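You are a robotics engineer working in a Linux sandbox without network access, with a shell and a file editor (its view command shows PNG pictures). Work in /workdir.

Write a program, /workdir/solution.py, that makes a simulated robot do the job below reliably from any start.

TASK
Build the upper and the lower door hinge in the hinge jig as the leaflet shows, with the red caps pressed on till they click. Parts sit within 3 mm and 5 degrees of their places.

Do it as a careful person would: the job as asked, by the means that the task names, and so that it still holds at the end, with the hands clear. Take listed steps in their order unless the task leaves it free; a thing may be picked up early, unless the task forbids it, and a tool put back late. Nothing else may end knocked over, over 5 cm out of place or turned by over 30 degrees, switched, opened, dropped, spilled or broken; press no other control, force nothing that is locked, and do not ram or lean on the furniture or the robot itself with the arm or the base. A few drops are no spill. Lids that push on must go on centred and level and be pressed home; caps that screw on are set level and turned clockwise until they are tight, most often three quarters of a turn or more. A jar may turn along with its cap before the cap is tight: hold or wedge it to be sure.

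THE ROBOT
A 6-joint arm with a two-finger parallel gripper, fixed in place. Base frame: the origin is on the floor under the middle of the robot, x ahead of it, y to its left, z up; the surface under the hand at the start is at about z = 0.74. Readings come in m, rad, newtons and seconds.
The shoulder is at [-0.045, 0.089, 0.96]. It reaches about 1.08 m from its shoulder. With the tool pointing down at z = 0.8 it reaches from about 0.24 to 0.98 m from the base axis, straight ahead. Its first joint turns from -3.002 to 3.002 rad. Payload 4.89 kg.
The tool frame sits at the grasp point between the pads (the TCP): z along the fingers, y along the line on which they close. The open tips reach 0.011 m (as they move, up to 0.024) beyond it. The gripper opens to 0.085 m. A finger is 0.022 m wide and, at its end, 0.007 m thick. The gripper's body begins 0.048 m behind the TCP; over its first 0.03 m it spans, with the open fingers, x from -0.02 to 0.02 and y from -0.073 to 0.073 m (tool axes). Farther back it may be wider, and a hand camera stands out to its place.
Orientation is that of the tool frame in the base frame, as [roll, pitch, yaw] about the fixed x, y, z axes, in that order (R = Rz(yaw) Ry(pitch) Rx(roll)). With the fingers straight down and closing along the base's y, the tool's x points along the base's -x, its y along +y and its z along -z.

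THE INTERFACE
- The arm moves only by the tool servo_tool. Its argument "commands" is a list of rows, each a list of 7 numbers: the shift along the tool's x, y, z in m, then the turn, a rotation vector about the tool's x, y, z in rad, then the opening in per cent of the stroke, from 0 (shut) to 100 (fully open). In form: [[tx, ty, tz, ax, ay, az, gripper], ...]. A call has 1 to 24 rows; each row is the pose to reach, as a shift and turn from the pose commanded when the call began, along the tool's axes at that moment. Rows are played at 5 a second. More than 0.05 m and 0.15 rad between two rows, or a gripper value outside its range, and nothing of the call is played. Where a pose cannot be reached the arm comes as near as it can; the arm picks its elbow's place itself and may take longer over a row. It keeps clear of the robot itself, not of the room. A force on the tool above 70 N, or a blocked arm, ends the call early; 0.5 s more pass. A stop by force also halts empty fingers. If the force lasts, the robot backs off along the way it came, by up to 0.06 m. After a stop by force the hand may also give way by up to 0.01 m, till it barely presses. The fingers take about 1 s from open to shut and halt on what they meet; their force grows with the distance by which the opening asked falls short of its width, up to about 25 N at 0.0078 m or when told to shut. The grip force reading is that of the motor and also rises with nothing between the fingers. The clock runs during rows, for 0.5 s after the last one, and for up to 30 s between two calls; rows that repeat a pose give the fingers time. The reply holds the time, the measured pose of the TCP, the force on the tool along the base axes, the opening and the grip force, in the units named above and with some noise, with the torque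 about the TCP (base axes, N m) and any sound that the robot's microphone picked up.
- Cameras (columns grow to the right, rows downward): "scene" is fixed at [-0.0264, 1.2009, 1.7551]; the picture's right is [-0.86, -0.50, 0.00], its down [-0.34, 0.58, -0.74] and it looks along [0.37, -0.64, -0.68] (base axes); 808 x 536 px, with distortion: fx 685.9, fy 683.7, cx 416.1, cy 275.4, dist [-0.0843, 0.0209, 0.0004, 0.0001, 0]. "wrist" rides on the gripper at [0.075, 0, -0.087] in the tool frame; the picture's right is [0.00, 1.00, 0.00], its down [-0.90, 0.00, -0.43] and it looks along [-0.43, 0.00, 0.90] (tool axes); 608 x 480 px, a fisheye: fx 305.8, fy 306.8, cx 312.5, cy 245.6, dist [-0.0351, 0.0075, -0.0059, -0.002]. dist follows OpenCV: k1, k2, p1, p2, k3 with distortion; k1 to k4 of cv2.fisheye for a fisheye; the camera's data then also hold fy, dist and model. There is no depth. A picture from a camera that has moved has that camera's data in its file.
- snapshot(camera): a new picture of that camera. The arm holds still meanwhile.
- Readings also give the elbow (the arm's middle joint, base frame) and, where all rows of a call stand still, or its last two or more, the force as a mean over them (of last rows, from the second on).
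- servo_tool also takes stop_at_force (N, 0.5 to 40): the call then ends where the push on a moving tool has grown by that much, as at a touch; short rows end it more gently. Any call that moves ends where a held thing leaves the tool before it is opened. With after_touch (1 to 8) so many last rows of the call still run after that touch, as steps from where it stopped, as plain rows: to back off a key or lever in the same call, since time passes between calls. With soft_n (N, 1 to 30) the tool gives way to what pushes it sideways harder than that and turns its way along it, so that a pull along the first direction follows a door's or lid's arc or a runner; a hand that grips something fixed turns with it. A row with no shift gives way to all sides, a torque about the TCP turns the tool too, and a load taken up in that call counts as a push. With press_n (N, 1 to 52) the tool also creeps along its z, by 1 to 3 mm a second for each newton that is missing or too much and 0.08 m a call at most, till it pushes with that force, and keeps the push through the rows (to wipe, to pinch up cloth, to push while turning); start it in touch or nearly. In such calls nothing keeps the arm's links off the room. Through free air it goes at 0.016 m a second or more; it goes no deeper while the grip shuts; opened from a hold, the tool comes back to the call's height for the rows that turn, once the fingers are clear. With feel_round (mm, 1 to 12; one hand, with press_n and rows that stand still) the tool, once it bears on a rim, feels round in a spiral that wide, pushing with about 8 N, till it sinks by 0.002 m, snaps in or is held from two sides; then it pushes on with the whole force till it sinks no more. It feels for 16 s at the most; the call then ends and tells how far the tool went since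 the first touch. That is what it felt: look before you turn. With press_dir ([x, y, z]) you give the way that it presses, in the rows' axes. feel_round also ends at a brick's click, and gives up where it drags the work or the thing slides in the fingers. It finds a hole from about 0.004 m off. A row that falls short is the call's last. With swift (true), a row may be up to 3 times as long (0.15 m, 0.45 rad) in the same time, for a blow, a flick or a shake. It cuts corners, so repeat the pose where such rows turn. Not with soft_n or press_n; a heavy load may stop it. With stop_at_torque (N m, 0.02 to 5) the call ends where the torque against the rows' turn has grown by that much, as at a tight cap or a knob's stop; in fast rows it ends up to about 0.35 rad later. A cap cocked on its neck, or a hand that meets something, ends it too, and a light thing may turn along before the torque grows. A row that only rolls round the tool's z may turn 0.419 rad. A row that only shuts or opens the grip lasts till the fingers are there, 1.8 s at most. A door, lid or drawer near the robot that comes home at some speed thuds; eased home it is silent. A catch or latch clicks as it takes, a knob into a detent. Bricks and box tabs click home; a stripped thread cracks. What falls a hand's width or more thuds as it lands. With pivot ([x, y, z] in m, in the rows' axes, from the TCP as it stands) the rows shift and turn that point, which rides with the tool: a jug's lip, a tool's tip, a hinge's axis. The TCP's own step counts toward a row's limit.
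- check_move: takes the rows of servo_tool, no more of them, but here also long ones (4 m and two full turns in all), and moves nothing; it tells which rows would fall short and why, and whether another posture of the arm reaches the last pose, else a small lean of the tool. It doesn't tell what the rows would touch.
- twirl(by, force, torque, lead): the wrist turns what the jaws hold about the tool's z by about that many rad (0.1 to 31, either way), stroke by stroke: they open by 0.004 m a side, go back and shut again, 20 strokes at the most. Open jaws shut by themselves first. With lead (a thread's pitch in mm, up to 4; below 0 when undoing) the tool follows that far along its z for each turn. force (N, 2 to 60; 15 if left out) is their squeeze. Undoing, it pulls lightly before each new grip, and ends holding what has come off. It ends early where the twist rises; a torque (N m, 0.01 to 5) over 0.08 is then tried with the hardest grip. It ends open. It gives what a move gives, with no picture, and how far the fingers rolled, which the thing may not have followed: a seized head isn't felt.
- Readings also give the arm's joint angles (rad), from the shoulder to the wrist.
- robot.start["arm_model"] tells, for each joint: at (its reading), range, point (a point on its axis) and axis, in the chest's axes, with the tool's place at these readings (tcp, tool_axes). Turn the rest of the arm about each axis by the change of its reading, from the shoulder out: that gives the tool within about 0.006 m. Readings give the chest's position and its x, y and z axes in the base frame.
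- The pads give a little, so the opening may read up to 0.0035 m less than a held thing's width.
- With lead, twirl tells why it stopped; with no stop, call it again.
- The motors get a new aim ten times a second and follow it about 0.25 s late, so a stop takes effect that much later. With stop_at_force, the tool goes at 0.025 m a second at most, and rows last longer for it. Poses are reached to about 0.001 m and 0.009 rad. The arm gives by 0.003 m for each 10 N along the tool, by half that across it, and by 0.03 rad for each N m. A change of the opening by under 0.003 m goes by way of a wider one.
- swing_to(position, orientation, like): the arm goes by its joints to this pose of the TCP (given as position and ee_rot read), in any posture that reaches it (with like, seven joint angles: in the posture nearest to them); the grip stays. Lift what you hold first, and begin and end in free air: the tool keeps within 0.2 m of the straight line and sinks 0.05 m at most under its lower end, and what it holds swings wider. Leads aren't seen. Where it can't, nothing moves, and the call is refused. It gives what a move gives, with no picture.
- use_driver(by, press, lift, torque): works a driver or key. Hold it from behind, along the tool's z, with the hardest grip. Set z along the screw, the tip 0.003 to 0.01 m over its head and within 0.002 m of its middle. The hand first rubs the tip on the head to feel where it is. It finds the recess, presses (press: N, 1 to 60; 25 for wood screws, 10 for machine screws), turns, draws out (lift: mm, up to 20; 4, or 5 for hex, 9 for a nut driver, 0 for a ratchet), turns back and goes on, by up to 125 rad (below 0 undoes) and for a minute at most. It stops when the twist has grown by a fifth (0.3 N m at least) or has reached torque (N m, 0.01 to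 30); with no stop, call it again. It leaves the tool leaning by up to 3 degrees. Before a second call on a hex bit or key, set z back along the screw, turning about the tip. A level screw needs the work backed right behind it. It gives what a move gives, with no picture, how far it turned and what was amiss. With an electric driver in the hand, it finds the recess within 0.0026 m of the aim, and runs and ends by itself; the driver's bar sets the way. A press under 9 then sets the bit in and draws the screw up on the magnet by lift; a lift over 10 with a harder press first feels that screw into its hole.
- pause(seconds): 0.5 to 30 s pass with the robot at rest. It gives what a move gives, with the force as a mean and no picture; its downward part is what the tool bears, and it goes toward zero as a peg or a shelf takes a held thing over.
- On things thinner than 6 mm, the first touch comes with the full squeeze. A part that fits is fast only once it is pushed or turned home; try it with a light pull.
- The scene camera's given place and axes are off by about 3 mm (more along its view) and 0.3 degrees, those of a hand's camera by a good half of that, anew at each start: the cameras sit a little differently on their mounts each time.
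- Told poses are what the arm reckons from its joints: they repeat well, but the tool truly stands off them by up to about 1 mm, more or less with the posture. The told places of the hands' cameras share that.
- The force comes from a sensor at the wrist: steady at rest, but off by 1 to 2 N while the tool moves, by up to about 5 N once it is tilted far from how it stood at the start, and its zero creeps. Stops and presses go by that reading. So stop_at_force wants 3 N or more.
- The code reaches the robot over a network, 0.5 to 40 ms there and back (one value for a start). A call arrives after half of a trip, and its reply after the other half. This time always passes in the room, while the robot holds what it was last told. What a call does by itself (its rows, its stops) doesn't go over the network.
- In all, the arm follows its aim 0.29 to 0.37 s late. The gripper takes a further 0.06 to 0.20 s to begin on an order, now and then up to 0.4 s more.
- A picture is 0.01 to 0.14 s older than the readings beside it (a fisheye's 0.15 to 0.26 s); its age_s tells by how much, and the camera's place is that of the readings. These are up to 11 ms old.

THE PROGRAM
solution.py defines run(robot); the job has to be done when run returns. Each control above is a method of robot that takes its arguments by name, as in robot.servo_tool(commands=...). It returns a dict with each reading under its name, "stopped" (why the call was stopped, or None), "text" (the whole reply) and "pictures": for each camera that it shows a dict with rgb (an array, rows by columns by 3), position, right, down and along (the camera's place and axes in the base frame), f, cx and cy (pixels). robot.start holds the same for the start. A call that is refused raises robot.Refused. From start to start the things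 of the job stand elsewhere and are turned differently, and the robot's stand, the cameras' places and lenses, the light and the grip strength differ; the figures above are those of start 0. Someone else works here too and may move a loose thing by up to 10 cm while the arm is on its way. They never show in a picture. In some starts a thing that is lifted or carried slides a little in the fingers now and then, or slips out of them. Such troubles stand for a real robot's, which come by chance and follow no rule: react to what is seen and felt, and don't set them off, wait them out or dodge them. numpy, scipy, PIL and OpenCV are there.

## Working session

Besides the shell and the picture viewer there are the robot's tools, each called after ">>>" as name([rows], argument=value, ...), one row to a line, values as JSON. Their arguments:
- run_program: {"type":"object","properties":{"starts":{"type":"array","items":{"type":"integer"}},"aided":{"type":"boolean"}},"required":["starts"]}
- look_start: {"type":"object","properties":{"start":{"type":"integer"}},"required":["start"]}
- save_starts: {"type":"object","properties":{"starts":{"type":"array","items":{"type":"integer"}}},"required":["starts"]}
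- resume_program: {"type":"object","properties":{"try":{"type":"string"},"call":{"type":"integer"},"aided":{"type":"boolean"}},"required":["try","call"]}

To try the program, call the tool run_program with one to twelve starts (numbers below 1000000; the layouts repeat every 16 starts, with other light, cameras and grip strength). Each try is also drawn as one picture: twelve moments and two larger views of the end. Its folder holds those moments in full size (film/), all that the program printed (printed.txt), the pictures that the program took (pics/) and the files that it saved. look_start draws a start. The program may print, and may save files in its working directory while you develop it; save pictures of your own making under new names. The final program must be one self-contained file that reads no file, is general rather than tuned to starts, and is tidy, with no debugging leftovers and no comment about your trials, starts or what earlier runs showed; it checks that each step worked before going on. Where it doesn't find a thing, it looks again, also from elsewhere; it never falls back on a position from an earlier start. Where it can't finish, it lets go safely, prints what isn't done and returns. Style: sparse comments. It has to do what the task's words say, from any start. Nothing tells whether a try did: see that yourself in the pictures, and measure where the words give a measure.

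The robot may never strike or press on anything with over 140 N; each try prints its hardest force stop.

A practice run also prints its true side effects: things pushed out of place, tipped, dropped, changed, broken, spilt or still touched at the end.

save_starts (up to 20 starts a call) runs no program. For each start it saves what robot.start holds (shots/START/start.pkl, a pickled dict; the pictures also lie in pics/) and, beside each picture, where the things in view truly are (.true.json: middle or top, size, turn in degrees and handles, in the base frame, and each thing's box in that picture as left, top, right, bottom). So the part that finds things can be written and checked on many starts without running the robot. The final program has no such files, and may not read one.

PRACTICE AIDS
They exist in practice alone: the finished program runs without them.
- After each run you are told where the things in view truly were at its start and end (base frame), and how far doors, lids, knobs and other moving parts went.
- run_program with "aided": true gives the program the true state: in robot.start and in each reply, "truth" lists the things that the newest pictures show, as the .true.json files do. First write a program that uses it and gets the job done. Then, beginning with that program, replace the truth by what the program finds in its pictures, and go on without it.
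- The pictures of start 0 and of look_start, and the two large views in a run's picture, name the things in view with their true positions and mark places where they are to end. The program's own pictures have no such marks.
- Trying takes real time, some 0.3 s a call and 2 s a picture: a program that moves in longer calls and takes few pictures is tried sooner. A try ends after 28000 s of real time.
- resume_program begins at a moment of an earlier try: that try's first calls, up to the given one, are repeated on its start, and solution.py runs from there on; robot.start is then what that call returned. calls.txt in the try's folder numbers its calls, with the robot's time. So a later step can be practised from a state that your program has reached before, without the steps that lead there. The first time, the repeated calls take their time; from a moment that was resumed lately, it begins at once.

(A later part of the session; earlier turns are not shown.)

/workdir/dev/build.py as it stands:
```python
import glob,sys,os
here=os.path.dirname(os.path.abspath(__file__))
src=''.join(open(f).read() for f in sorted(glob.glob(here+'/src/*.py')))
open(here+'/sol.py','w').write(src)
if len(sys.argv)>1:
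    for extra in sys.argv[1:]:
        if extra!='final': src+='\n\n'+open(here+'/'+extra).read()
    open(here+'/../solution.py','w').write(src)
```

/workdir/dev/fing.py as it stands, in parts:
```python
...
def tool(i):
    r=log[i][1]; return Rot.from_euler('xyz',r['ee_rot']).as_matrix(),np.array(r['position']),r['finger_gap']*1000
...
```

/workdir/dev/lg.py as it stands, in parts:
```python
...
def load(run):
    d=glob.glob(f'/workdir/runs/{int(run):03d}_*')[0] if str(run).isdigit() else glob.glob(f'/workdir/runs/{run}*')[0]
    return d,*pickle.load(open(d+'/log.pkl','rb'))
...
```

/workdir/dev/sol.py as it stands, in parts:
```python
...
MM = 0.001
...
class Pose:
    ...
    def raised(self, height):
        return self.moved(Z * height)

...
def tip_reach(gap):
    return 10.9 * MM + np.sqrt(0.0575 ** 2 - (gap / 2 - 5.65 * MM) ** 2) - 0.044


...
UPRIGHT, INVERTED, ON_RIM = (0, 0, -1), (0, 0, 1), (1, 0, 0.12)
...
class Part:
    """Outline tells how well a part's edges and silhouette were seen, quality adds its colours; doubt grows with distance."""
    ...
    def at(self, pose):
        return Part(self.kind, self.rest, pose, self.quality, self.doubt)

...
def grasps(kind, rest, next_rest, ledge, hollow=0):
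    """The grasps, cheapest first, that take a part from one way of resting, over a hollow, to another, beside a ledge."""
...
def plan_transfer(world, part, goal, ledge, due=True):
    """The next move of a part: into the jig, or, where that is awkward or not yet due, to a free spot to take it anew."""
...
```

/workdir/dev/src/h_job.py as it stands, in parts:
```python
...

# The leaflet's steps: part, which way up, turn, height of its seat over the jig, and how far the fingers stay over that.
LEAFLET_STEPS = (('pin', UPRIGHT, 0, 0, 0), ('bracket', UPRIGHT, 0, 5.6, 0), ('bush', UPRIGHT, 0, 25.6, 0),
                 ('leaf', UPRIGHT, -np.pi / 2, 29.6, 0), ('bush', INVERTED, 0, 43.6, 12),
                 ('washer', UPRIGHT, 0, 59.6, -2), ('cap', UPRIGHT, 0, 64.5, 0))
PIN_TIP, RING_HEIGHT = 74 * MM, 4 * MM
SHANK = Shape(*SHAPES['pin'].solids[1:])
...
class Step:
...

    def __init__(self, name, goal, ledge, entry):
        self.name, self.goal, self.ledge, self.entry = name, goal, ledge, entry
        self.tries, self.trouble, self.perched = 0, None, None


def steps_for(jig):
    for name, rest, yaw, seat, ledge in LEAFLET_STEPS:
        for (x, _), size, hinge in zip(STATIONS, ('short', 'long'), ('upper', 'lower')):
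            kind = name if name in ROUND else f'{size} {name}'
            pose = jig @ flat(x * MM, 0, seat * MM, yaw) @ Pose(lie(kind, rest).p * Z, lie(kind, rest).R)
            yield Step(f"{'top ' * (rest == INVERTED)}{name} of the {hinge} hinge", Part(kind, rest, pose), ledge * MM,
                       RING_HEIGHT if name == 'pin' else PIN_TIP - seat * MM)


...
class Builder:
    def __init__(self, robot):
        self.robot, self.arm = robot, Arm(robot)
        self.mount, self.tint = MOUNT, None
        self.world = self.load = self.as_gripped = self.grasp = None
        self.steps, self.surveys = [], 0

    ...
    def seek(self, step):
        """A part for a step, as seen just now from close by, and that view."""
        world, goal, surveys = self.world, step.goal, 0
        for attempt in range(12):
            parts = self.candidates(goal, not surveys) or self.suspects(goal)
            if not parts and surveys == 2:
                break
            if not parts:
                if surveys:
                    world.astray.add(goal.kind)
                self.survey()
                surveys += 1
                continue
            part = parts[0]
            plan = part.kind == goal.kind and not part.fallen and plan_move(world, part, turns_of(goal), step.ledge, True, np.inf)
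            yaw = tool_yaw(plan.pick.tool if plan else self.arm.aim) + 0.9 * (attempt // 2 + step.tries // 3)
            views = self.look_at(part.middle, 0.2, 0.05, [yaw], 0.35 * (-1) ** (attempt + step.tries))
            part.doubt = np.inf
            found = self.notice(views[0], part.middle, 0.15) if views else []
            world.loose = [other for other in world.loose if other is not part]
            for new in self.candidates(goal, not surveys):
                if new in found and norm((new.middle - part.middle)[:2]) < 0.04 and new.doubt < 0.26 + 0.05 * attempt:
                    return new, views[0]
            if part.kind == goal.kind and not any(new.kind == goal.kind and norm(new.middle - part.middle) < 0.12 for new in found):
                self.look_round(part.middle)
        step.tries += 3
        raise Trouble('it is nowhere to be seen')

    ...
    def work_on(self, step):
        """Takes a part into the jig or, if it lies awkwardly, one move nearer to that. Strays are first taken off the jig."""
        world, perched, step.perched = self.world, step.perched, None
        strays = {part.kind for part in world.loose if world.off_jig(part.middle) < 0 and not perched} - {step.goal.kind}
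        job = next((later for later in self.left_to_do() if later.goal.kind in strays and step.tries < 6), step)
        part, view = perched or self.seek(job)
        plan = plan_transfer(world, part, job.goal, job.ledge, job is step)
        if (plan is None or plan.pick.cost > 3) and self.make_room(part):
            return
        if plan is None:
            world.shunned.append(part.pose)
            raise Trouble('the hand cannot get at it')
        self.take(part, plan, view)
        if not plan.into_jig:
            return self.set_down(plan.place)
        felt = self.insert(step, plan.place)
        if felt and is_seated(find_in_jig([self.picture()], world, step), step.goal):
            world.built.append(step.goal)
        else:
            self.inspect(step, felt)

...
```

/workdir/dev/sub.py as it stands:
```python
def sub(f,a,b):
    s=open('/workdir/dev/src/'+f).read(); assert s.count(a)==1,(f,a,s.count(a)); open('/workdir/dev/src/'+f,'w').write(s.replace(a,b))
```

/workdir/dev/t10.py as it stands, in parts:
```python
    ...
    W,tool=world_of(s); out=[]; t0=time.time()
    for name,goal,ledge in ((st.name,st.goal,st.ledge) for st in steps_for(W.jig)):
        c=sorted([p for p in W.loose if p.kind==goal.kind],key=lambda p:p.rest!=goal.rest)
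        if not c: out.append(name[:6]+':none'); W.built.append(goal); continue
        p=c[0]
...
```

View /workdir/tmp/a.png

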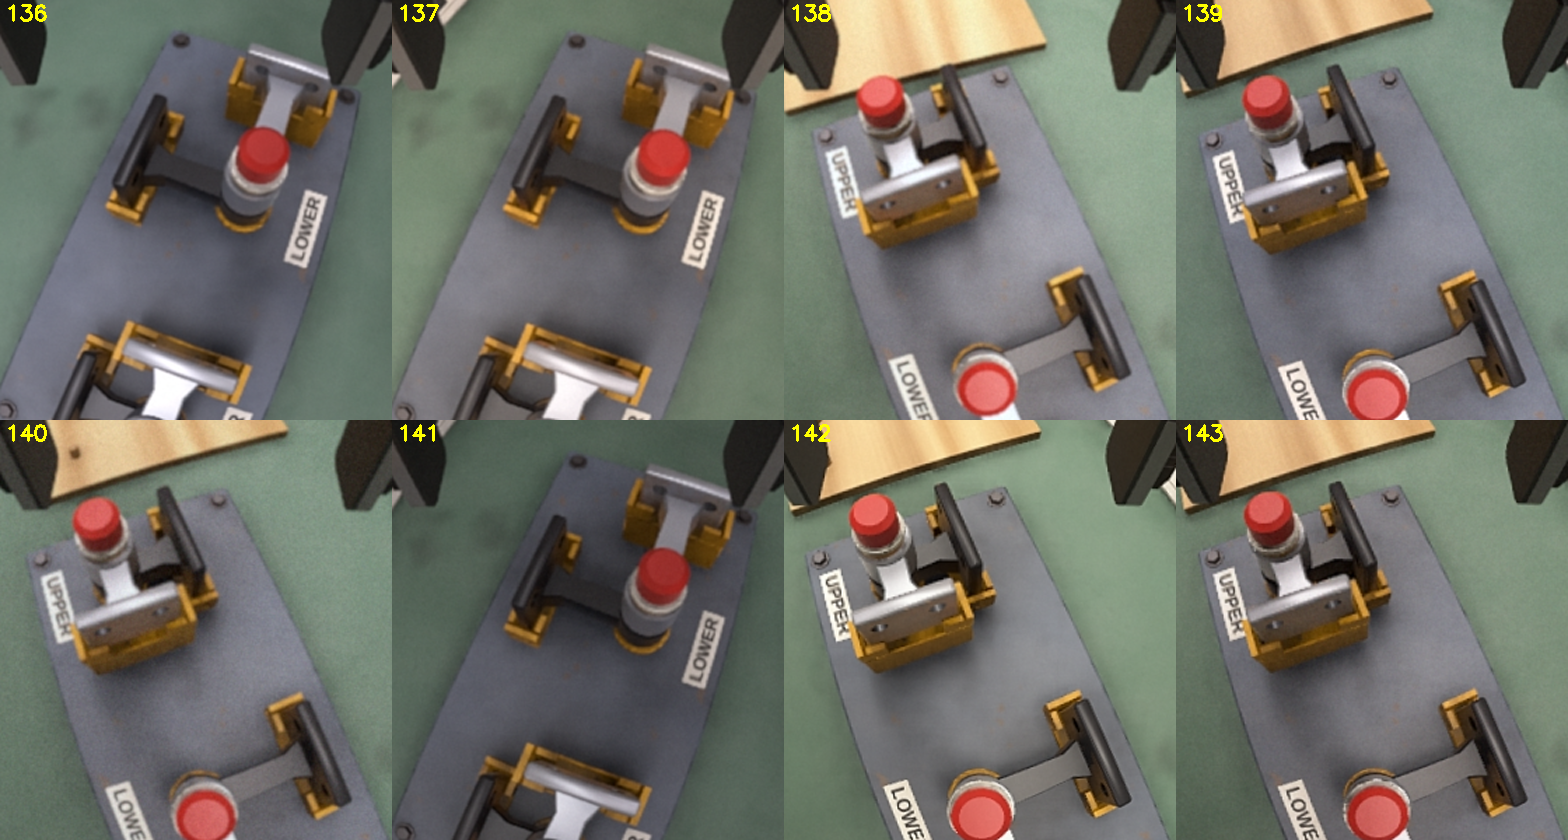

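>>> run_program(starts=[144,145,146,147,148,149,150,151])

```text
start 144: the program ran to its end; ended at 472 s after 250 calls; force stops 0; side effects: none; picture: runs/022_start144/film.png
truly, at the start (base frame, m): hinge pin middle [0.499, 0.728, 0.777], turned -43.0 degrees; short hinge bracket middle [0.581, -0.184, 0.76], turned 66.0 degrees; short hinge leaf middle [0.447, 0.091, 0.758], turned -147.0 degrees; flanged bush middle [0.4, 0.445, 0.748], turned 130.0 degrees; flanged bush middle [0.575, 0.523, 0.758], turned -92.0 degrees; nylon washer middle [0.643, 0.625, 0.761], turned -92.0 degrees; hinge pin middle [0.355, 0.508, 0.777], turned -76.0 degrees; long hinge bracket middle [0.645, -0.048, 0.76], turned -31.0 degrees; long hinge leaf middle [0.347, -0.055, 0.758], turned 30.0 degrees; flanged bush middle [0.482, 0.608, 0.748], turned 30.0 degrees; flanged bush middle [0.573, 0.471, 0.758], turned -92.0 degrees; nylon washer middle [0.641, 0.573, 0.761], turned -92.0 degrees; red locking cap middle [0.37, 0.357, 0.748], turned -172.0 degrees; red locking cap middle [0.483, 0.406, 0.748], turned -97.0 degrees; peg board middle [0.64, 0.547, 0.753], turned -92.0 degrees
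truly, at the end (base frame, m): short hinge bracket middle [0.595, 0.34, 0.78], turned -90.0 degrees; short hinge leaf middle [0.58, 0.325, 0.802], turned -180.0 degrees; nylon washer middle [0.58, 0.205, 0.816], turned -120.0 degrees; long hinge bracket middle [0.605, 0.205, 0.78], turned -91.0 degrees; long hinge leaf middle [0.58, 0.18, 0.802], turned 180.0 degrees; nylon washer middle [0.58, 0.34, 0.816], turned -105.0 degrees; red locking cap middle [0.58, 0.205, 0.827], turned 158.0 degrees; red locking cap middle [0.58, 0.34, 0.827], turned -113.0 degrees; leaflet middle [0.816, 0.197, 0.873], turned -90.0 degrees; peg board middle [0.64, 0.547, 0.753], turned -92.0 degrees
Both hinges are built.

start 145: the program ran to its end; ended at 478 s after 264 calls; force stops 0; side effects: none; picture: runs/022_start145/film.png
truly, at the start (base frame, m): hinge pin middle [0.612, -0.405, 0.777], turned 45.0 degrees; short hinge bracket middle [0.174, -1.015, 0.76], turned -2.0 degrees; short hinge leaf middle [0.143, -0.593, 0.758], turned 139.0 degrees; flanged bush middle [0.347, -0.38, 0.748], turned -24.0 degrees; flanged bush middle [0.434, -0.492, 0.758], turned -135.0 degrees; nylon washer middle [0.554, -0.464, 0.761], turned -135.0 degrees; hinge pin middle [0.501, -0.703, 0.777], turned -67.0 degrees; long hinge bracket middle [-0.057, -0.938, 0.76], turned 24.0 degrees; long hinge leaf middle [0.055, -0.801, 0.758], turned 3.0 degrees; flanged bush middle [0.411, -0.804, 0.748], turned 96.0 degrees; flanged bush middle [0.398, -0.529, 0.758], turned -135.0 degrees; nylon washer middle [0.517, -0.501, 0.761], turned -135.0 degrees; red locking cap middle [0.694, -0.57, 0.748], turned 129.0 degrees; red locking cap middle [0.5, -0.312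, 0.748], turned -18.0 degrees
truly, at the end (base frame, m): short hinge bracket middle [0.344, -0.64, 0.78], turned -135.0 degrees; short hinge leaf middle [0.322, -0.64, 0.802], turned 136.0 degrees; nylon washer middle [0.237, -0.725, 0.816], turned -165.0 degrees; long hinge bracket middle [0.255, -0.743, 0.78], turned -136.0 degrees; long hinge leaf middle [0.22, -0.743, 0.802], turned 135.0 degrees; nylon washer middle [0.333, -0.629, 0.816], turned -150.0 degrees; red locking cap middle [0.333, -0.629, 0.827], turned 99.0 degrees; red locking cap middle [0.237, -0.724, 0.827], turned -47.0 degrees; leaflet middle [0.496, -0.933, 0.873], turned -130.0 degrees; peg board middle [0.499, -0.52, 0.753], turned -135.0 degrees
Both hinges are built.

start 146: the program ran to its end; ended at 495 s after 259 calls; force stops 0; side effects: none; picture: runs/022_start146/film.png
truly, at the start (base frame, m): hinge pin middle [0.346, 0.694, 0.777], turned 82.0 degrees; short hinge bracket middle [0.729, 0.366, 0.76], turned 76.0 degrees; short hinge leaf middle [0.46, 0.053, 0.758], turned -38.0 degrees; flanged bush middle [0.691, 0.451, 0.748], turned 44.0 degrees; flanged bush middle [0.555, 0.559, 0.758], turned -90.0 degrees; nylon washer middle [0.62, 0.663, 0.761], turned -90.0 degrees; hinge pin middle [0.761, 0.489, 0.777], turned -22.0 degrees; long hinge bracket middle [0.679, 0.028, 0.76], turned 172.0 degrees; long hinge leaf middle [0.731, 0.132, 0.758], turned -165.0 degrees; flanged bush middle [0.649, 0.758, 0.748], turned -91.0 degrees; flanged bush middle [0.555, 0.507, 0.758], turned -90.0 degrees; nylon washer middle [0.62, 0.611, 0.761], turned -90.0 degrees; red locking cap middle [0.441, 0.47, 0.748], turned 12.0 degrees; red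 locking cap middle [0.692, 0.689, 0.758], turned -171.0 degrees; peg board middle [0.62, 0.585, 0.753], turned -90.0 degrees
truly, at the end (base frame, m): short hinge bracket middle [0.595, 0.391, 0.78], turned -90.0 degrees; short hinge leaf middle [0.58, 0.375, 0.802], turned 179.0 degrees; nylon washer middle [0.58, 0.255, 0.816], turned 179.0 degrees; long hinge bracket middle [0.605, 0.255, 0.78], turned -90.0 degrees; long hinge leaf middle [0.58, 0.23, 0.802], turned 180.0 degrees; nylon washer middle [0.58, 0.391, 0.816], turned -45.0 degrees; red locking cap middle [0.58, 0.39, 0.827], turned -3.0 degrees; red locking cap middle [0.58, 0.255, 0.827], turned 144.0 degrees; peg board middle [0.62, 0.585, 0.753], turned -90.0 degrees; leaflet middle [0.917, 0.364, 0.873], turned -92.0 degrees
Both hinges are built.

start 147: the program ran to its end; ended at 451 s after 243 calls; force stops 0; side effects: none; picture: runs/022_start147/film.png
truly, at the start (base frame, m): hinge pin middle [0.5, 0.38, 0.777], turned -154.0 degrees; short hinge bracket middle [0.618, -0.089, 0.76], turned -97.0 degrees; short hinge leaf middle [0.476, 0.15, 0.758], turned -164.0 degrees; flanged bush middle [0.501, 0.241, 0.748], turned -35.0 degrees; flanged bush middle [0.617, 0.426, 0.758], turned -85.0 degrees; nylon washer middle [0.673, 0.535, 0.761], turned -85.0 degrees; hinge pin middle [0.736, 0.305, 0.748], turned 9.0 degrees; long hinge bracket middle [0.722, -0.183, 0.76], turned -15.0 degrees; long hinge leaf middle [0.49, -0.122, 0.758], turned 57.0 degrees; flanged bush middle [0.552, 0.073, 0.748], turned 76.0 degrees; flanged bush middle [0.621, 0.375, 0.758], turned -85.0 degrees; nylon washer middle [0.677, 0.483, 0.761], turned -85.0 degrees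; red locking cap middle [0.953, 0.378, 0.748], turned 94.0 degrees; red locking cap middle [0.773, 0.21, 0.748], turned -157.0 degrees
truly, at the end (base frame, m): short hinge bracket middle [0.645, 0.241, 0.78], turned -90.0 degrees; short hinge leaf middle [0.63, 0.225, 0.802], turned -180.0 degrees; flanged bush middle [0.63, 0.24, 0.806], turned -45.0 degrees; nylon washer middle [0.63, 0.105, 0.816], turned -44.0 degrees; long hinge bracket middle [0.655, 0.105, 0.78], turned -90.0 degrees; long hinge leaf middle [0.629, 0.08, 0.802], turned 180.0 degrees; nylon washer middle [0.63, 0.24, 0.816], turned -90.0 degrees; red locking cap middle [0.63, 0.105, 0.827], turned 109.0 degrees; red locking cap middle [0.63, 0.24, 0.827], turned -156.0 degrees; leaflet middle [0.927, 0.093, 0.873], turned -82.0 degrees; peg board middle [0.679, 0.457, 0.753], turned -85.0 degrees
Both hinges are built.

start 148: the program ran to its end; ended at 526 s after 274 calls; force stops 0; side effects: none; picture: runs/022_start148/film.png
truly, at the start (base frame, m): hinge pin middle [0.541, 0.422, 0.777], turned 46.0 degrees; short hinge bracket middle [0.543, 0.017, 0.76], turned 103.0 degrees; short hinge leaf middle [0.772, 0.302, 0.758], turned 48.0 degrees; flanged bush middle [0.602, 0.698, 0.758], turned 143.0 degrees; flanged bush middle [0.611, 0.564, 0.758], turned -89.0 degrees; nylon washer middle [0.675, 0.669, 0.761], turned -89.0 degrees; hinge pin middle [0.673, 0.749, 0.777], turned -57.0 degrees; long hinge bracket middle [0.55, -0.117, 0.76], turned 95.0 degrees; long hinge leaf middle [0.471, 0.278, 0.758], turned -38.0 degrees; flanged bush middle [0.473, 0.511, 0.748], turned 21.0 degrees; flanged bush middle [0.611, 0.513, 0.758], turned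 -89.0 degrees; nylon washer middle [0.675, 0.617, 0.761], turned -89.0 degrees; red locking cap middle [0.75, 0.623, 0.758], turned 109.0 degrees; red locking cap middle [0.515, 0.582, 0.748], turned -49.0 degrees
truly, at the end (base frame, m): short hinge bracket middle [0.645, 0.391, 0.78], turned -91.0 degrees; short hinge leaf middle [0.63, 0.375, 0.802], turned -180.0 degrees; nylon washer middle [0.629, 0.255, 0.816], turned -120.0 degrees; long hinge bracket middle [0.655, 0.256, 0.78], turned -90.0 degrees; long hinge leaf middle [0.63, 0.23, 0.802], turned 180.0 degrees; nylon washer middle [0.63, 0.391, 0.816], turned -106.0 degrees; red locking cap middle [0.63, 0.255, 0.827], turned 94.0 degrees; red locking cap middle [0.63, 0.39, 0.827], turned -64.0 degrees; peg board middle [0.675, 0.591, 0.753], turned -89.0 degrees; leaflet middle [0.946, 0.242, 0.873], turned -97.0 degrees
The pin of the lower hinge needs another go: it slipped from the fingers.
The bush of the lower hinge needs another go: it slipped from the fingers.
Both hinges are built.

start 149: the program ran to its end; ended at 520 s after 270 calls; force stops 0; side effects: none; picture: runs/022_start149/film.png
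truly, at the start (base frame, m): hinge pin middle [0.691, 0.589, 0.787], turned -37.0 degrees; short hinge bracket middle [0.717, 0.129, 0.76], turned -104.0 degrees; short hinge leaf middle [0.506, 0.022, 0.758], turned 15.0 degrees; flanged bush middle [0.67, 0.476, 0.758], turned 150.0 degrees; flanged bush middle [0.542, 0.537, 0.758], turned -82.0 degrees; nylon washer middle [0.592, 0.649, 0.761], turned -82.0 degrees; hinge pin middle [0.79, 0.46, 0.777], turned -129.0 degrees; long hinge bracket middle [0.645, -0.024, 0.76], turned 176.0 degrees; long hinge leaf middle [0.521, -0.116, 0.758], turned -79.0 degrees; flanged bush middle [0.371, 0.603, 0.748], turned 24.0 degrees; flanged bush middle [0.55, 0.485, 0.758], turned -82.0 degrees; nylon washer middle [0.599, 0.598, 0.761], turned -82.0 degrees; red locking cap middle [0.806, 0.655, 0.748], turned 87.0 degrees; red locking cap middle [0.708, 0.365, 0.748], turned -70.0 degrees; peg board middle [0.603, 0.572, 0.753], turned -82.0 degrees
truly, at the end (base frame, m): short hinge bracket middle [0.595, 0.39, 0.78], turned -89.0 degrees; short hinge leaf middle [0.58, 0.375, 0.802], turned -180.0 degrees; nylon washer middle [0.58, 0.255, 0.816], turned -106.0 degrees; long hinge bracket middle [0.606, 0.255, 0.78], turned -90.0 degrees; long hinge leaf middle [0.58, 0.23, 0.802], turned -179.0 degrees; nylon washer middle [0.58, 0.39, 0.816], turned -90.0 degrees; red locking cap middle [0.58, 0.255, 0.827], turned 57.0 degrees; red locking cap middle [0.58, 0.39, 0.827], turned -70.0 degrees; peg board middle [0.603, 0.572, 0.753], turned -82.0 degrees; leaflet middle [0.893, 0.21, 0.873], turned -89.0 degrees
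The leaf of the lower hinge needs another go: it slipped from the fingers.
Both hinges are built.

start 150: the program ran to its end; ended at 519 s after 282 calls; force stops 0; side effects: none; picture: runs/022_start150/film.png
truly, at the start (base frame, m): hinge pin middle [0.48, 0.508, 0.787], turned 152.0 degrees; short hinge bracket middle [0.782, -0.167, 0.76], turned -101.0 degrees; short hinge leaf middle [0.472, 0.018, 0.758], turned 105.0 degrees; flanged bush middle [0.631, 0.587, 0.748], turned -164.0 degrees; flanged bush middle [0.493, 0.391, 0.758], turned -91.0 degrees; nylon washer middle [0.56, 0.493, 0.761], turned -91.0 degrees; hinge pin middle [0.607, 0.458, 0.787], turned 22.0 degrees; long hinge bracket middle [0.61, -0.069, 0.76], turned 14.0 degrees; long hinge leaf middle [0.531, -0.251, 0.758], turned 13.0 degrees; flanged bush middle [0.626, 0.512, 0.758], turned -101.0 degrees; flanged bush middle [0.492, 0.339, 0.758], turned -91.0 degrees; nylon washer middle [0.559, 0.441, 0.761], turned -91.0 degrees; red locking cap middle [0.722, 0.086, 0.748], turned 71.0 degrees; red locking cap middle [0.818, 0.486, 0.748], turned -88.0 degrees
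truly, at the end (base frame, m): short hinge bracket middle [0.595, 0.24, 0.78], turned -90.0 degrees; short hinge leaf middle [0.58, 0.225, 0.802], turned -180.0 degrees; nylon washer middle [0.58, 0.105, 0.816], turned -110.0 degrees; long hinge bracket middle [0.605, 0.105, 0.78], turned -90.0 degrees; long hinge leaf middle [0.58, 0.08, 0.802], turned -180.0 degrees; nylon washer middle [0.58, 0.24, 0.816], turned -107.0 degrees; red locking cap middle [0.58, 0.24, 0.827], turned 86.0 degrees; red locking cap middle [0.579, 0.105, 0.827], turned -118.0 degrees; leaflet middle [0.887, 0.176, 0.873], turned -85.0 degrees; peg board middle [0.558, 0.415, 0.753], turned -91.0 degrees
The pin of the lower hinge needs another go: it slipped from the fingers.
Both hinges are built.

start 151: the program ran to its end; ended at 661 s after 353 calls; force stops 0; side effects: none; picture: runs/022_start151/film.png
truly, at the start (base frame, m): hinge pin middle [0.706, 0.501, 0.787], turned 47.0 degrees; short hinge bracket middle [0.374, -0.114, 0.76], turned 99.0 degrees; short hinge leaf middle [0.363, 0.066, 0.758], turned -89.0 degrees; flanged bush middle [0.426, 0.307, 0.748], turned -75.0 degrees; flanged bush middle [0.555, 0.409, 0.758], turned -90.0 degrees; nylon washer middle [0.62, 0.513, 0.761], turned -90.0 degrees; hinge pin middle [0.738, 0.087, 0.777], turned 67.0 degrees; long hinge bracket middle [0.57, -0.183, 0.76], turned 117.0 degrees; long hinge leaf middle [0.525, -0.283, 0.758], turned 72.0 degrees; flanged bush middle [0.753, 0.313, 0.748], turned 126.0 degrees; flanged bush middle [0.555, 0.357, 0.758], turned -90.0 degrees; nylon washer middle [0.62, 0.461, 0.761], turned -90.0 degrees; red locking cap middle [0.798, 0.559, 0.748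], turned 51.0 degrees; red locking cap middle [0.451, 0.388, 0.748], turned -110.0 degrees
truly, at the end (base frame, m): short hinge bracket middle [0.595, 0.24, 0.78], turned -90.0 degrees; short hinge leaf middle [0.58, 0.225, 0.802], turned -179.0 degrees; nylon washer middle [0.58, 0.24, 0.816], turned -45.0 degrees; long hinge bracket middle [0.605, 0.105, 0.78], turned -91.0 degrees; long hinge leaf middle [0.58, 0.079, 0.802], turned 180.0 degrees; nylon washer middle [0.58, 0.105, 0.816], turned 164.0 degrees; red locking cap middle [0.58, 0.105, 0.827], turned 20.0 degrees; red locking cap middle [0.58, 0.24, 0.827], turned -125.0 degrees; leaflet middle [0.902, 0.173, 0.873], turned -96.0 degrees; peg board middle [0.619, 0.436, 0.753], turned -90.0 degrees
The leaf of the upper hinge needs another go: it slipped from the fingers.
The top bush of the lower hinge needs another go: the fingers did not close on it as they should.
The top bush of the lower hinge needs another go: the fingers did not close on it as they should.
The top bush of the lower hinge needs another go: the fingers did not close on it as they should.
The top bush of the lower hinge needs another go: it slipped from the fingers.
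Both hinges are built.
```

```bash
cd /workdir/dev; python build.py spy.py; grep -h -B3 -A3 "did not close" ../runs/01[0-7]_*/printed.txt | grep -A3 -B3 "did not close" | cut -c1-150 | grep -c "did not close"; for d in ../runs/01[0-7]_*; do grep -B1 "did not close" $d/printed.txt | grep "seek bush/1" | sed "s|^|${d##*/} |" | cut -c1-140; done; grep -h "take plan.* w24 " ../runs/01[0-7]_*/printed.txt | sed 's/.*gap //' | sort -n | uniq -c | tr '\n' ';'
```

```text
8
010_start69 [170   329s] seek bush/1 (549.0,485.1,757.6) y98.5 t180.0 q0.71 ERR [ 1.  -0.1  0.4] tilt 0 <2.4s>
016_start107 [137   266s] seek bush/1 (514.0,444.9,748.4) y-180.0 t180.0 q0.75 ERR [-2.   1.1  4.6] tilt -136 <12.3s>
016_start107 [276   610s] seek bush/1 (514.7,446.4,748.6) y-180.0 t180.0 q0.68 ERR [-1.7 -0.4  4.4] tilt -138 
      1 22.6 ;      1 22.7 ;      4 22.8 ;     13 22.9 ;      4 23.0 ;      4 23.1 ;      6 23.5 ;      8 23.6 ;      3 23.7 ;      4 23.8 ;      7 23.9 ;     12 24.0 ;      3 24.1 ;      1 24.2 ;
```

>>> run_program(starts=[151], aided=true)

```text
start 151: the program ran to its end; ended at 537 s after 280 calls; force stops 0; side effects: none; picture: runs/023_start151/film.png
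truly, at the start (base frame, m): hinge pin middle [0.706, 0.501, 0.787], turned 47.0 degrees; short hinge bracket middle [0.374, -0.114, 0.76], turned 99.0 degrees; short hinge leaf middle [0.363, 0.066, 0.758], turned -89.0 degrees; flanged bush middle [0.426, 0.307, 0.748], turned -75.0 degrees; flanged bush middle [0.555, 0.409, 0.758], turned -90.0 degrees; nylon washer middle [0.62, 0.513, 0.761], turned -90.0 degrees; hinge pin middle [0.738, 0.087, 0.777], turned 67.0 degrees; long hinge bracket middle [0.57, -0.183, 0.76], turned 117.0 degrees; long hinge leaf middle [0.525, -0.283, 0.758], turned 72.0 degrees; flanged bush middle [0.753, 0.313, 0.748], turned 126.0 degrees; flanged bush middle [0.555, 0.357, 0.758], turned -90.0 degrees; nylon washer middle [0.62, 0.461, 0.761], turned -90.0 degrees; red locking cap middle [0.798, 0.559, 0.748], turned 51.0 degrees; red locking cap middle [0.451, 0.388, 0.748], turned -110.0 degrees
truly, at the end (base frame, m): short hinge bracket middle [0.596, 0.24, 0.78], turned -90.0 degrees; short hinge leaf middle [0.58, 0.225, 0.802], turned -179.0 degrees; nylon washer middle [0.58, 0.105, 0.816], turned -96.0 degrees; long hinge bracket middle [0.605, 0.105, 0.78], turned -90.0 degrees; long hinge leaf middle [0.58, 0.08, 0.802], turned 179.0 degrees; nylon washer middle [0.58, 0.24, 0.816], turned -31.0 degrees; red locking cap middle [0.58, 0.105, 0.827], turned 21.0 degrees; red locking cap middle [0.58, 0.24, 0.827], turned -125.0 degrees; leaflet middle [0.902, 0.173, 0.873], turned -96.0 degrees; peg board middle [0.62, 0.436, 0.753], turned -90.0 degrees
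```

```bash
cd /workdir/dev; python build.py final; N=20 python sm.py 23; grep -n "bush/1\|w24\|washer/0 (\|w26" ../runs/023_start151/printed.txt | grep -v survey | cut -c1-190; sed -n '175,290p' ../runs/022_start151/calls.txt | awk '{printf "%s:%s%s ",$1,$2,substr($4,1,2)}'
```

```text
## 023_start151 14 done [280   537s] cpu 107 rss 259
   7 long leaf [144 257s] STOP row 21: the held thing left the tool; the commanded pose is now the measured one [0.581, 0.0725, 0.8939] [0.1, -0.2, 0.
   7 long leaf [144 257s] HEARD heard: thud
   7 long leaf [144 257s] TROUBLE in confirm_load it slipped from the fingers
   7 long leaf The leaf of the lower hinge needs another go: it slipped from the fingers.
   7 long leaf [148 263s] find_in_jig leaf lower: None ERR [ 1.2 -130.5 -43.8] tilt -0 yaw -34
   7 long leaf [148 263s] inspect perched False
   7 long leaf [152 271s] look_round long leaf/0 (580.9,-49.2,757.9) y146.3 t0.0 q0.83 <15.8s>
   7 long leaf [152 271s] recover RECOVERED <17.3s>
   9 bush/1    [191 380s] TROUBLE in take the fingers did not close on it as they should
   9 bush/1    The top bush of the lower hinge needs another go: the fingers did not close on it as they should.
   9 bush/1    [196 391s] look_round bush/1 (555.4,409.9,757.8) y90.0 t180.0 q0.79
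   9 bush/1    [196 391s] recover RECOVERED
68:[170   346s] seek bush/1 (554.9,357.4,757.9) y90.0 t180.0 q0.84 ERR [ 0.1 -0.4  0.1] tilt 0 
69:[176   355s] take plan c0.63 w24 pick (554.9,357.4,786.9) y-165.0 t180.0 o38 jig (580.1,240.3,834.8) y179.9 t179.9 gap 22.8 
74:[185   370s] seek bush/1 (554.9,409.0,757.7) y90.0 t180.0 q0.73 ERR [ 0.1 -0.   0.3] tilt 0 
77:[196   391s] look_round bush/1 (555.4,409.9,757.8) y90.0 t180.0 q0.79 
79:[198   394s] seek bush/1 (554.9,409.7,757.7) y90.0 t180.0 q0.67 ERR [ 0.1 -0.7  0.3] tilt 0 
80:[204   404s] take plan c0.65 w24 pick (554.9,409.7,786.7) y-120.0 t180.0 o38 jig (579.8,105.3,835.0) y179.9 t179.9 gap 22.8 
85:[213   421s] seek washer/0 (619.4,462.2,760.8) y-90.0 t0.0 q0.80 ERR [ 0.6 -0.2  0.2] tilt -0 <2.6s>
86:[219   432s] take plan c0.81 w26 pick (619.4,462.2,781.8) y120.0 t180.0 o40 jig (580.1,240.3,836.7) y179.9 t179.9 gap 25.2 
91:[229   450s] seek washer/0 (619.6,513.5,761.0) y-90.0 t0.0 q0.89 ERR [ 0.4 -0.5 -0. ] tilt -0 <2.6s>
92:[235   462s] take plan c0.80 w26 pick (619.6,513.5,781.9) y-150.0 t180.0 o40 jig (579.9,105.3,836.8) y179.9 t179.9 gap 25.6 
175:343.7se 176:345.3se 177:346.7se 178:349.8se 179:349.8sn 180:351.0se 181:352.0se 182:355.7se 183:357.2se 184:358.6se 185:358.6sn 186:361.9se 187:362.0sn 188:365.1se 189:365.1sn 190:366.3se 191:368.2se 192:369.8se 193:372.3se 194:374.1se 195:376.1se 196:376.2sn 197:380.9se 198:380.9sn 199:383.4se 200:383.5sn 201:388.0se 202:388.0sn 203:390.9se 204:390.9sn 205:393.9se 206:393.9sn 207:395.1se 208:397.0se 209:398.6se 210:401.0se 211:402.9se 212:404.7se 213:404.7sn 214:409.5se 215:409.5sn 216:412.1se 217:412.1sn 218:416.7se 219:416.7sn 220:421.0se 221:421.0sn 222:424.6se 223:424.6sn 224:425.8se 225:427.7se 226:429.5se 227:431.7se 228:433.6se 229:436.2se 230:436.3sn 231:441.0se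 232:441.0sn 233:443.6se 234:443.6sn 235:448.1se 236:448.2sn 237:451.1se 238:451.2sn 239:457.4se 240:457.5sn 241:458.6se 242:460.5se 243:462.1se 244:463.3se 245:464.9se 246:467.2se 247:467.2sn 248:471.9se 249:472.0sn 250:474.5se 251:474.5sn 252:479.1se 253:479.1sn 254:485.3se 255:485.3sn 256:490.2se 257:490.3sn 258:491.4se 259:493.4se 260:495.1se 261:496.5se 262:501.1se 263:502.5se 264:502.5sn 265:503.7se 266:504.7se 267:506.3se 268:507.9se 269:509.9se 270:513.2se 271:513.2sn 272:517.4se 273:517.4sn 274:518.6se 275:520.5se 276:522.1se 277:523.7se 278:527.2se 279:527.2sn 280:528.4se 281:532.1se 282:533.5se 283:534.9se 284:535.0sn 285:541.6se 286:541.6sn 287:547.2se 288:547.3sn 289:548.4se 290:550.3se 
```

```bash
cd /workdir/dev; python lg.py 023_start151 170 176 0.03| cut -c1-170;  python lg.py 023_start151 185 204 0.03 | cut -c1-170; python lg.py 010_start69 170 177 .03 | cut -c1-170; python - <<'E'
from lg import *
d,log,views,start=load('023_start151')
for i in (174,175,189,190,202,203): print(i,log[i-1][2]['grip_force'],log[i-1][2]['torque'])
for g in (.038,.024,.0228,.014): print(g,tip_reach(g))
for g in grasps('bush',INVERTED,INVERTED,.012,0.0)[:4]+grasps('bush',INVERTED,INVERTED,.012,0.004)[:3]: print(g.cost,g.width,g.tool.p*1e3)
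E
```

```text
170 snap look_at | 
171 t349 rows5  [554.5 357.2 822.2] [-1.798e+02 -1.000e-01 -1.649e+02] f [-0.1, -0.1, 0.5] gap 37.9  
172 snap take | flanged bush [555 357 758] y-90 t180
173 t350 rows2  [554.6 357.2 813.9] [-1.798e+02 -1.000e-01 -1.649e+02] f [0.0, -0.2, 0.3] gap 37.9  
174 t352 rows2 {'stop_at_force': 6} [555.4 357.6 787. ] [ 1.796e+02  1.000e-01 -1.650e+02] f [0.0, 0.1, 0.5] gap 37.9  
175 t354 rows3  [555.4 357.6 787.1] [ 1.796e+02  1.000e-01 -1.650e+02] f [0.3, 0.1, 0.7] gap 22.8  
176 t355 rows4  [555.  357.4 828.5] [ 1.796e+02  1.000e-01 -1.650e+02] f [-0.1, -0.1, -0.1] gap 22.8  
185 snap look_at | 
186 t373 rows5  [555.  409.1 822.2] [ 179.8    0.2 -150.2] f [0.2, 0.2, -0.1] gap 38.4  
187 snap take | flanged bush [555 409 758] y-90 t180
188 t374 rows2  [554.5 409.8 813.8] [ 1.799e+02  1.000e-01 -1.502e+02] f [0.0, 0.1, 0.3] gap 38.4  
189 t376 rows2 {'stop_at_force': 6} [555.5 409.2 787.2] [ 179.9   -0.4 -149.7] f [0.2, -0.2, 0.3] gap 38.4  
190 t378 rows3  [558.  407.7 794.7] [-179.6    0.  -149.7] f [3.8, -4.9, 14.8] gap 0.0  
191 t380 rows3  [557.9 407.6 794.4] [-179.6    0.  -149.7] f [0.4, 0.0, -0.4] gap 37.9  
192 t382 rows6  [555.6 408.9 860.4] [ 1.799e+02 -1.000e-01 -1.497e+02] f [0.2, 0.2, 0.1] gap 37.9  
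193 t387 rows19  [512.  427.7 901.6] [ 1.80e+02 -1.00e-01 -2.38e+01] f [-0.2, -0.1, -0.1] gap 84.8  
194 snap look_at | 
195 t391 rows19  [600.3 433.2 901.6] [ 179.9   -0.3 -149.7] f [-0.1, 0.1, -0.3] gap 84.8  
196 snap look_at | peg board [620 436 753] y-90 t0
197 t394 rows6  [647.5 431.9 858.6] [ 1.799e+02 -1.000e-01 -1.199e+02] f [-0.3, 0.3, 0.1] gap 84.8  
198 snap look_at | peg board [620 436 753] y-90 t0
199 t397 rows5  [555.1 410.  822.3] [-1.796e+02 -1.000e-01 -1.200e+02] f [0.2, 0.1, 0.0] gap 37.9  
200 snap take | flanged bush [555 409 758] y-79 t180
201 t399 rows2  [555.2 409.8 813.6] [ 179.9    0.  -120. ] f [0.3, 0.3, 0.0] gap 37.9  
202 t400 rows2 {'stop_at_force': 6} [555.3 409.9 786.7] [ 179.9    0.  -120. ] f [0.2, 0.7, 0.3] gap 37.9  
203 t402 rows3  [555.3 409.9 786.8] [ 179.9    0.  -120. ] f [0.0, 0.5, 0.5] gap 22.8  
204 t404 rows4  [554.9 409.8 828.2] [ 179.9    0.  -120. ] f [-0.1, 0.8, -0.4] gap 22.8  
170 snap look_at | 
171 t333 rows5  [549.9 485.2 821.6] [-1.799e+02 -1.000e-01 -1.718e+02] f [-0.2, 0.3, 0.7] gap 37.5  
172 snap take | flanged bush [550 485 758] y-82 t180
173 t335 rows2  [549.2 485.2 813.9] [-1.799e+02 -1.000e-01 -1.718e+02] f [-0.6, 0.4, 0.2] gap 37.5  
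174 t336 rows2 {'stop_at_force': 6} [549.1 484.8 787.1] [-1.799e+02 -1.000e-01 -1.713e+02] f [-0.5, 0.2, 0.1] gap 37.5  
175 t338 rows3  [549.1 485.  789.4] [ 180.     0.  -171.2] f [-2.4, -0.7, 6.6] gap 0.0  
176 t340 rows3  [549.  485.  789.4] [ 1.800e+02  1.000e-01 -1.713e+02] f [-0.5, 0.1, 0.2] gap 38.1  
177 t342 rows6  [548.9 484.7 867.1] [ 1.800e+02  1.000e-01 -1.713e+02] f [-0.4, 0.1, -0.4] gap 38.1  
174 0.1 [-0.01, 0.0, 0.0]
175 23.7 [-0.01, 0.02, 0.0]
189 0.0 [0.04, 0.02, 0.0]
190 14.3 [-0.19, -0.06, -0.02]
202 0.1 [-0.09, 0.03, 0.0]
203 23.8 [-0.06, -0.03, 0.0]
0.038 0.022828771665395972
0.024 0.024048293937789608
0.0228 0.02411177763363065
0.014 0.024384149989366638
0.5 0.024 [-2.82260194e-15  0.00000000e+00 -2.10482939e+01]
0.5 0.024 [-2.82260194e-15  0.00000000e+00 -2.10482939e+01]
```

```bash
cd /workdir/dev; python - <<'E'
from sub import sub
sub('h_job.py',"""# The leaflet's steps: part, which way up, turn, height of its seat over the jig, and how far the fingers stay over that.
LEAFLET_STEPS = (('pin', UPRIGHT, 0, 0, 0), ('bracket', UPRIGHT, 0, 5.6, 0), ('bush', UPRIGHT, 0, 25.6, 0),
                 ('leaf', UPRIGHT, -np.pi / 2, 29.6, 0), ('bush', INVERTED, 0, 43.6, 12),
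                 ('washer', UPRIGHT, 0, 59.6, -2), ('cap', UPRIGHT, 0, 64.5, 0))
""","""# The leaflet's steps: part, which way up, turn, height of its seat over the jig, how far over that it is let go,
# and how far the fingertips stay over its underside (mm).
LEAFLET_STEPS = (('pin', UPRIGHT, 0, 0, 0, 0), ('bracket', UPRIGHT, 0, 5.6, 0, 0), ('bush', UPRIGHT, 0, 25.6, 0, 0),
                 ('leaf', UPRIGHT, -np.pi / 2, 29.6, 0, 0), ('bush', INVERTED, 0, 43.6, 2, 10),
                 ('washer', UPRIGHT, 0, 59.6, 0, -2), ('cap', UPRIGHT, 0, 64.5, 0, 0))
""")
sub('h_job.py',"""    def __init__(self, name, goal, ledge, entry):
        self.name, self.goal, self.ledge, self.entry = name, goal, ledge, entry
""","""    def __init__(self, name, goal, gap, ledge, entry):
        self.name, self.goal, self.ledge, self.entry = name, goal, ledge, entry
        self.release = goal.at(goal.pose.raised(gap))
""")
sub('h_job.py',"for name, rest, yaw, seat, ledge in LEAFLET_STEPS:","for name, rest, yaw, seat, gap, ledge in LEAFLET_STEPS:")
sub('h_job.py',"""Part(kind, rest, pose), ledge * MM,
                       RING_HEIGHT""","""Part(kind, rest, pose),
                       gap * MM, ledge * MM, RING_HEIGHT""")
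sub('h_job.py',"world, goal, surveys = self.world, step.goal, 0","world, goal, surveys = self.world, step.release, 0")
sub('h_job.py',"plan_transfer(world, part, job.goal, job.ledge, job is step)","plan_transfer(world, part, job.release, job.ledge, job is step)")
E
python build.py; sed -i 's/for name,goal,ledge in ((st.name,st.goal,st.ledge)/for name,goal,ledge,real in ((st.name,st.release,st.ledge,st.goal)/; s/W.built.append(goal)/W.built.append(real)/g' t10.py
python - <<'E'
from t1 import *
for h in (0,.004): print([(round(g.cost,2),g.width,(g.tool.p*1e3).round(1)) for g in grasps('bush',INVERTED,INVERTED,.010,h)[:5]])
E
(python t10.py 0 1 2 3 4 5 6 7 > ../tmp/o1 2>&1 &  python t10.py 8 9 10 11 12 13 14 15 > ../tmp/o2 2>&1; wait); cat ../tmp/o1 ../tmp/o2 | cut -c1-420
```

```text
[(np.float64(0.42), 0.024, array([ -0.,   0., -19.])), (np.float64(0.73), 0.024, array([ -4.1,   0. , -20.3])), (np.float64(0.73), 0.024, array([  4.1,   0. , -20.3])), (np.float64(0.95), 0.024, array([ -1.1,   0. , -21.1])), (np.float64(0.95), 0.024, array([  1.1,   0. , -21.1]))]
[(np.float64(0.42), 0.024, array([ -0.,   0., -19.])), (np.float64(0.73), 0.024, array([ -4.1,   0. , -20.3])), (np.float64(0.73), 0.024, array([  4.1,   0. , -20.3])), (np.float64(0.95), 0.024, array([ -1.1,   0. , -21.1])), (np.float64(0.95), 0.024, array([  1.1,   0. , -21.1]))]
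0 16.0 pin c0.0 w10 l0/0 o14 15 | pin c0.0 w10 l0/0 o14 14 | short bracket c0.2 w56 l0/0 o14 33 | long bracket c-0.2 w14 l0/0 o14 14 | bush c0.0 w14 l0/0 o14 8 | bush c0.0 w14 l0/0 o14 14 | short leaf c0.2 w48 l0/0 o14 12 | long leaf c0.3 w14 l8/8 o14 24 | bush c0.6 w24 l0/0 o14 8 | bush c0.6 w24 l0/0 o14 10 | washer c0.8 w26 l0/0 o14 10 | washer c0.8 w26 l0/0 o14 13 | cap c0.0 w22 l0/0 o14 9 | cap c0.0 w22 l0/0 o14 
1 16.1 short bracket>spot c1.5 w56 l23/23 o14 19
2 10.6 
3 12.1 pin c2.6 w10 l45/50 o14 21
4 11.0 washer c1.1 w26 l8/8 o14 10
5 12.2 
6 11.8 
7 11.3 
8 13.3 
9 10.6 
10 9.7 
11 10.9 
12 11.4 
13 11.5 
14 8.7 
15 12.7 
```

```bash
cd /workdir/dev; python build.py spy.py
```

```text
(no output)
```

>>> run_program(starts=[151,69,113,116], aided=true)

```text
start 151: the program ran to its end; ended at 463 s after 249 calls; force stops 0; side effects: none; picture: runs/024_start151/film.png
truly, at the start (base frame, m): hinge pin middle [0.706, 0.501, 0.787], turned 47.0 degrees; short hinge bracket middle [0.374, -0.114, 0.76], turned 99.0 degrees; short hinge leaf middle [0.363, 0.066, 0.758], turned -89.0 degrees; flanged bush middle [0.426, 0.307, 0.748], turned -75.0 degrees; flanged bush middle [0.555, 0.409, 0.758], turned -90.0 degrees; nylon washer middle [0.62, 0.513, 0.761], turned -90.0 degrees; hinge pin middle [0.738, 0.087, 0.777], turned 67.0 degrees; long hinge bracket middle [0.57, -0.183, 0.76], turned 117.0 degrees; long hinge leaf middle [0.525, -0.283, 0.758], turned 72.0 degrees; flanged bush middle [0.753, 0.313, 0.748], turned 126.0 degrees; flanged bush middle [0.555, 0.357, 0.758], turned -90.0 degrees; nylon washer middle [0.62, 0.461, 0.761], turned -90.0 degrees; red locking cap middle [0.798, 0.559, 0.748], turned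 51.0 degrees; red locking cap middle [0.451, 0.388, 0.748], turned -110.0 degrees
truly, at the end (base frame, m): short hinge bracket middle [0.595, 0.24, 0.78], turned -90.0 degrees; short hinge leaf middle [0.58, 0.225, 0.802], turned -180.0 degrees; nylon washer middle [0.58, 0.105, 0.816], turned -120.0 degrees; long hinge bracket middle [0.605, 0.105, 0.78], turned -91.0 degrees; long hinge leaf middle [0.58, 0.08, 0.802], turned -180.0 degrees; nylon washer middle [0.58, 0.24, 0.816], turned -105.0 degrees; red locking cap middle [0.58, 0.24, 0.827], turned 36.0 degrees; red locking cap middle [0.58, 0.105, 0.827], turned -140.0 degrees; leaflet middle [0.902, 0.173, 0.873], turned -96.0 degrees; peg board middle [0.62, 0.435, 0.753], turned -90.0 degrees

start 69: the program ran to its end; ended at 461 s after 252 calls; force stops 0; side effects: none; picture: runs/024_start69/film.png
truly, at the start (base frame, m): hinge pin middle [0.691, 0.589, 0.787], turned -37.0 degrees; short hinge bracket middle [0.717, 0.129, 0.76], turned -104.0 degrees; short hinge leaf middle [0.506, 0.022, 0.758], turned 15.0 degrees; flanged bush middle [0.67, 0.476, 0.758], turned 150.0 degrees; flanged bush middle [0.542, 0.537, 0.758], turned -82.0 degrees; nylon washer middle [0.592, 0.649, 0.761], turned -82.0 degrees; hinge pin middle [0.79, 0.46, 0.777], turned -129.0 degrees; long hinge bracket middle [0.645, -0.024, 0.76], turned 176.0 degrees; long hinge leaf middle [0.521, -0.116, 0.758], turned -79.0 degrees; flanged bush middle [0.371, 0.603, 0.748], turned 24.0 degrees; flanged bush middle [0.55, 0.485, 0.758], turned -82.0 degrees; nylon washer middle [0.599, 0.598, 0.761], turned -82.0 degrees; red locking cap middle [0.806, 0.655, 0.748], turned 87.0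 degrees; red locking cap middle [0.708, 0.365, 0.748], turned -70.0 degrees
truly, at the end (base frame, m): short hinge bracket middle [0.595, 0.391, 0.78], turned -89.0 degrees; short hinge leaf middle [0.58, 0.375, 0.802], turned 180.0 degrees; nylon washer middle [0.58, 0.255, 0.816], turned -120.0 degrees; long hinge bracket middle [0.605, 0.255, 0.78], turned -90.0 degrees; long hinge leaf middle [0.58, 0.23, 0.802], turned -180.0 degrees; nylon washer middle [0.58, 0.39, 0.816], turned -166.0 degrees; red locking cap middle [0.58, 0.255, 0.827], turned 56.0 degrees; red locking cap middle [0.58, 0.39, 0.827], turned -71.0 degrees; peg board middle [0.603, 0.572, 0.753], turned -82.0 degrees; leaflet middle [0.893, 0.21, 0.873], turned -89.0 degrees

start 113: the program ran to its end; ended at 519 s after 270 calls; force stops 0; side effects: none; picture: runs/024_start113/film.png
truly, at the start (base frame, m): hinge pin middle [0.611, -0.406, 0.777], turned 45.0 degrees; short hinge bracket middle [0.174, -1.015, 0.76], turned -2.0 degrees; short hinge leaf middle [0.143, -0.593, 0.758], turned 139.0 degrees; flanged bush middle [0.346, -0.38, 0.748], turned -24.0 degrees; flanged bush middle [0.434, -0.492, 0.758], turned -135.0 degrees; nylon washer middle [0.554, -0.465, 0.761], turned -135.0 degrees; hinge pin middle [0.501, -0.703, 0.777], turned -67.0 degrees; long hinge bracket middle [-0.057, -0.938, 0.76], turned 24.0 degrees; long hinge leaf middle [0.055, -0.801, 0.758], turned 2.0 degrees; flanged bush middle [0.411, -0.804, 0.748], turned 96.0 degrees; flanged bush middle [0.397, -0.529, 0.758], turned -135.0 degrees; nylon washer middle [0.517, -0.501, 0.761], turned -135.0 degrees; red locking cap middle [0.694, -0.571, 0.748], turned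 129.0 degrees; red locking cap middle [0.5, -0.312, 0.748], turned -18.0 degrees; peg board middle [0.499, -0.52, 0.753], turned -135.0 degrees
truly, at the end (base frame, m): short hinge bracket middle [0.343, -0.64, 0.78], turned -135.0 degrees; short hinge leaf middle [0.321, -0.64, 0.802], turned 135.0 degrees; nylon washer middle [0.237, -0.725, 0.816], turned -165.0 degrees; long hinge bracket middle [0.255, -0.742, 0.78], turned -135.0 degrees; long hinge leaf middle [0.22, -0.743, 0.802], turned 135.0 degrees; nylon washer middle [0.332, -0.629, 0.816], turned -165.0 degrees; red locking cap middle [0.332, -0.629, 0.827], turned 100.0 degrees; red locking cap middle [0.237, -0.725, 0.827], turned -48.0 degrees; leaflet middle [0.496, -0.933, 0.873], turned -130.0 degrees; peg board middle [0.499, -0.52, 0.753], turned -135.0 degrees

start 116: the program ran to its end; ended at 509 s after 268 calls; force stops 0; side effects: none; picture: runs/024_start116/film.png
truly, at the start (base frame, m): hinge pin middle [0.541, 0.422, 0.777], turned 46.0 degrees; short hinge bracket middle [0.543, 0.017, 0.76], turned 103.0 degrees; short hinge leaf middle [0.772, 0.302, 0.758], turned 48.0 degrees; flanged bush middle [0.602, 0.698, 0.758], turned 143.0 degrees; flanged bush middle [0.611, 0.564, 0.758], turned -89.0 degrees; nylon washer middle [0.675, 0.669, 0.761], turned -89.0 degrees; hinge pin middle [0.673, 0.749, 0.777], turned -57.0 degrees; long hinge bracket middle [0.55, -0.117, 0.76], turned 95.0 degrees; long hinge leaf middle [0.471, 0.278, 0.758], turned -38.0 degrees; flanged bush middle [0.473, 0.511, 0.748], turned 21.0 degrees; flanged bush middle [0.611, 0.513, 0.758], turned -89.0 degrees; nylon washer middle [0.675, 0.617, 0.761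], turned -89.0 degrees; red locking cap middle [0.75, 0.623, 0.758], turned 109.0 degrees; red locking cap middle [0.515, 0.582, 0.748], turned -49.0 degrees
truly, at the end (base frame, m): short hinge bracket middle [0.645, 0.39, 0.78], turned -90.0 degrees; short hinge leaf middle [0.63, 0.375, 0.802], turned -180.0 degrees; nylon washer middle [0.63, 0.255, 0.816], turned -119.0 degrees; long hinge bracket middle [0.655, 0.255, 0.78], turned -90.0 degrees; long hinge leaf middle [0.63, 0.23, 0.802], turned -180.0 degrees; nylon washer middle [0.629, 0.39, 0.816], turned -106.0 degrees; red locking cap middle [0.63, 0.255, 0.827], turned 94.0 degrees; red locking cap middle [0.63, 0.39, 0.827], turned -65.0 degrees; peg board middle [0.675, 0.591, 0.753], turned -89.0 degrees; leaflet middle [0.946, 0.242, 0.873], turned -97.0 degrees
```

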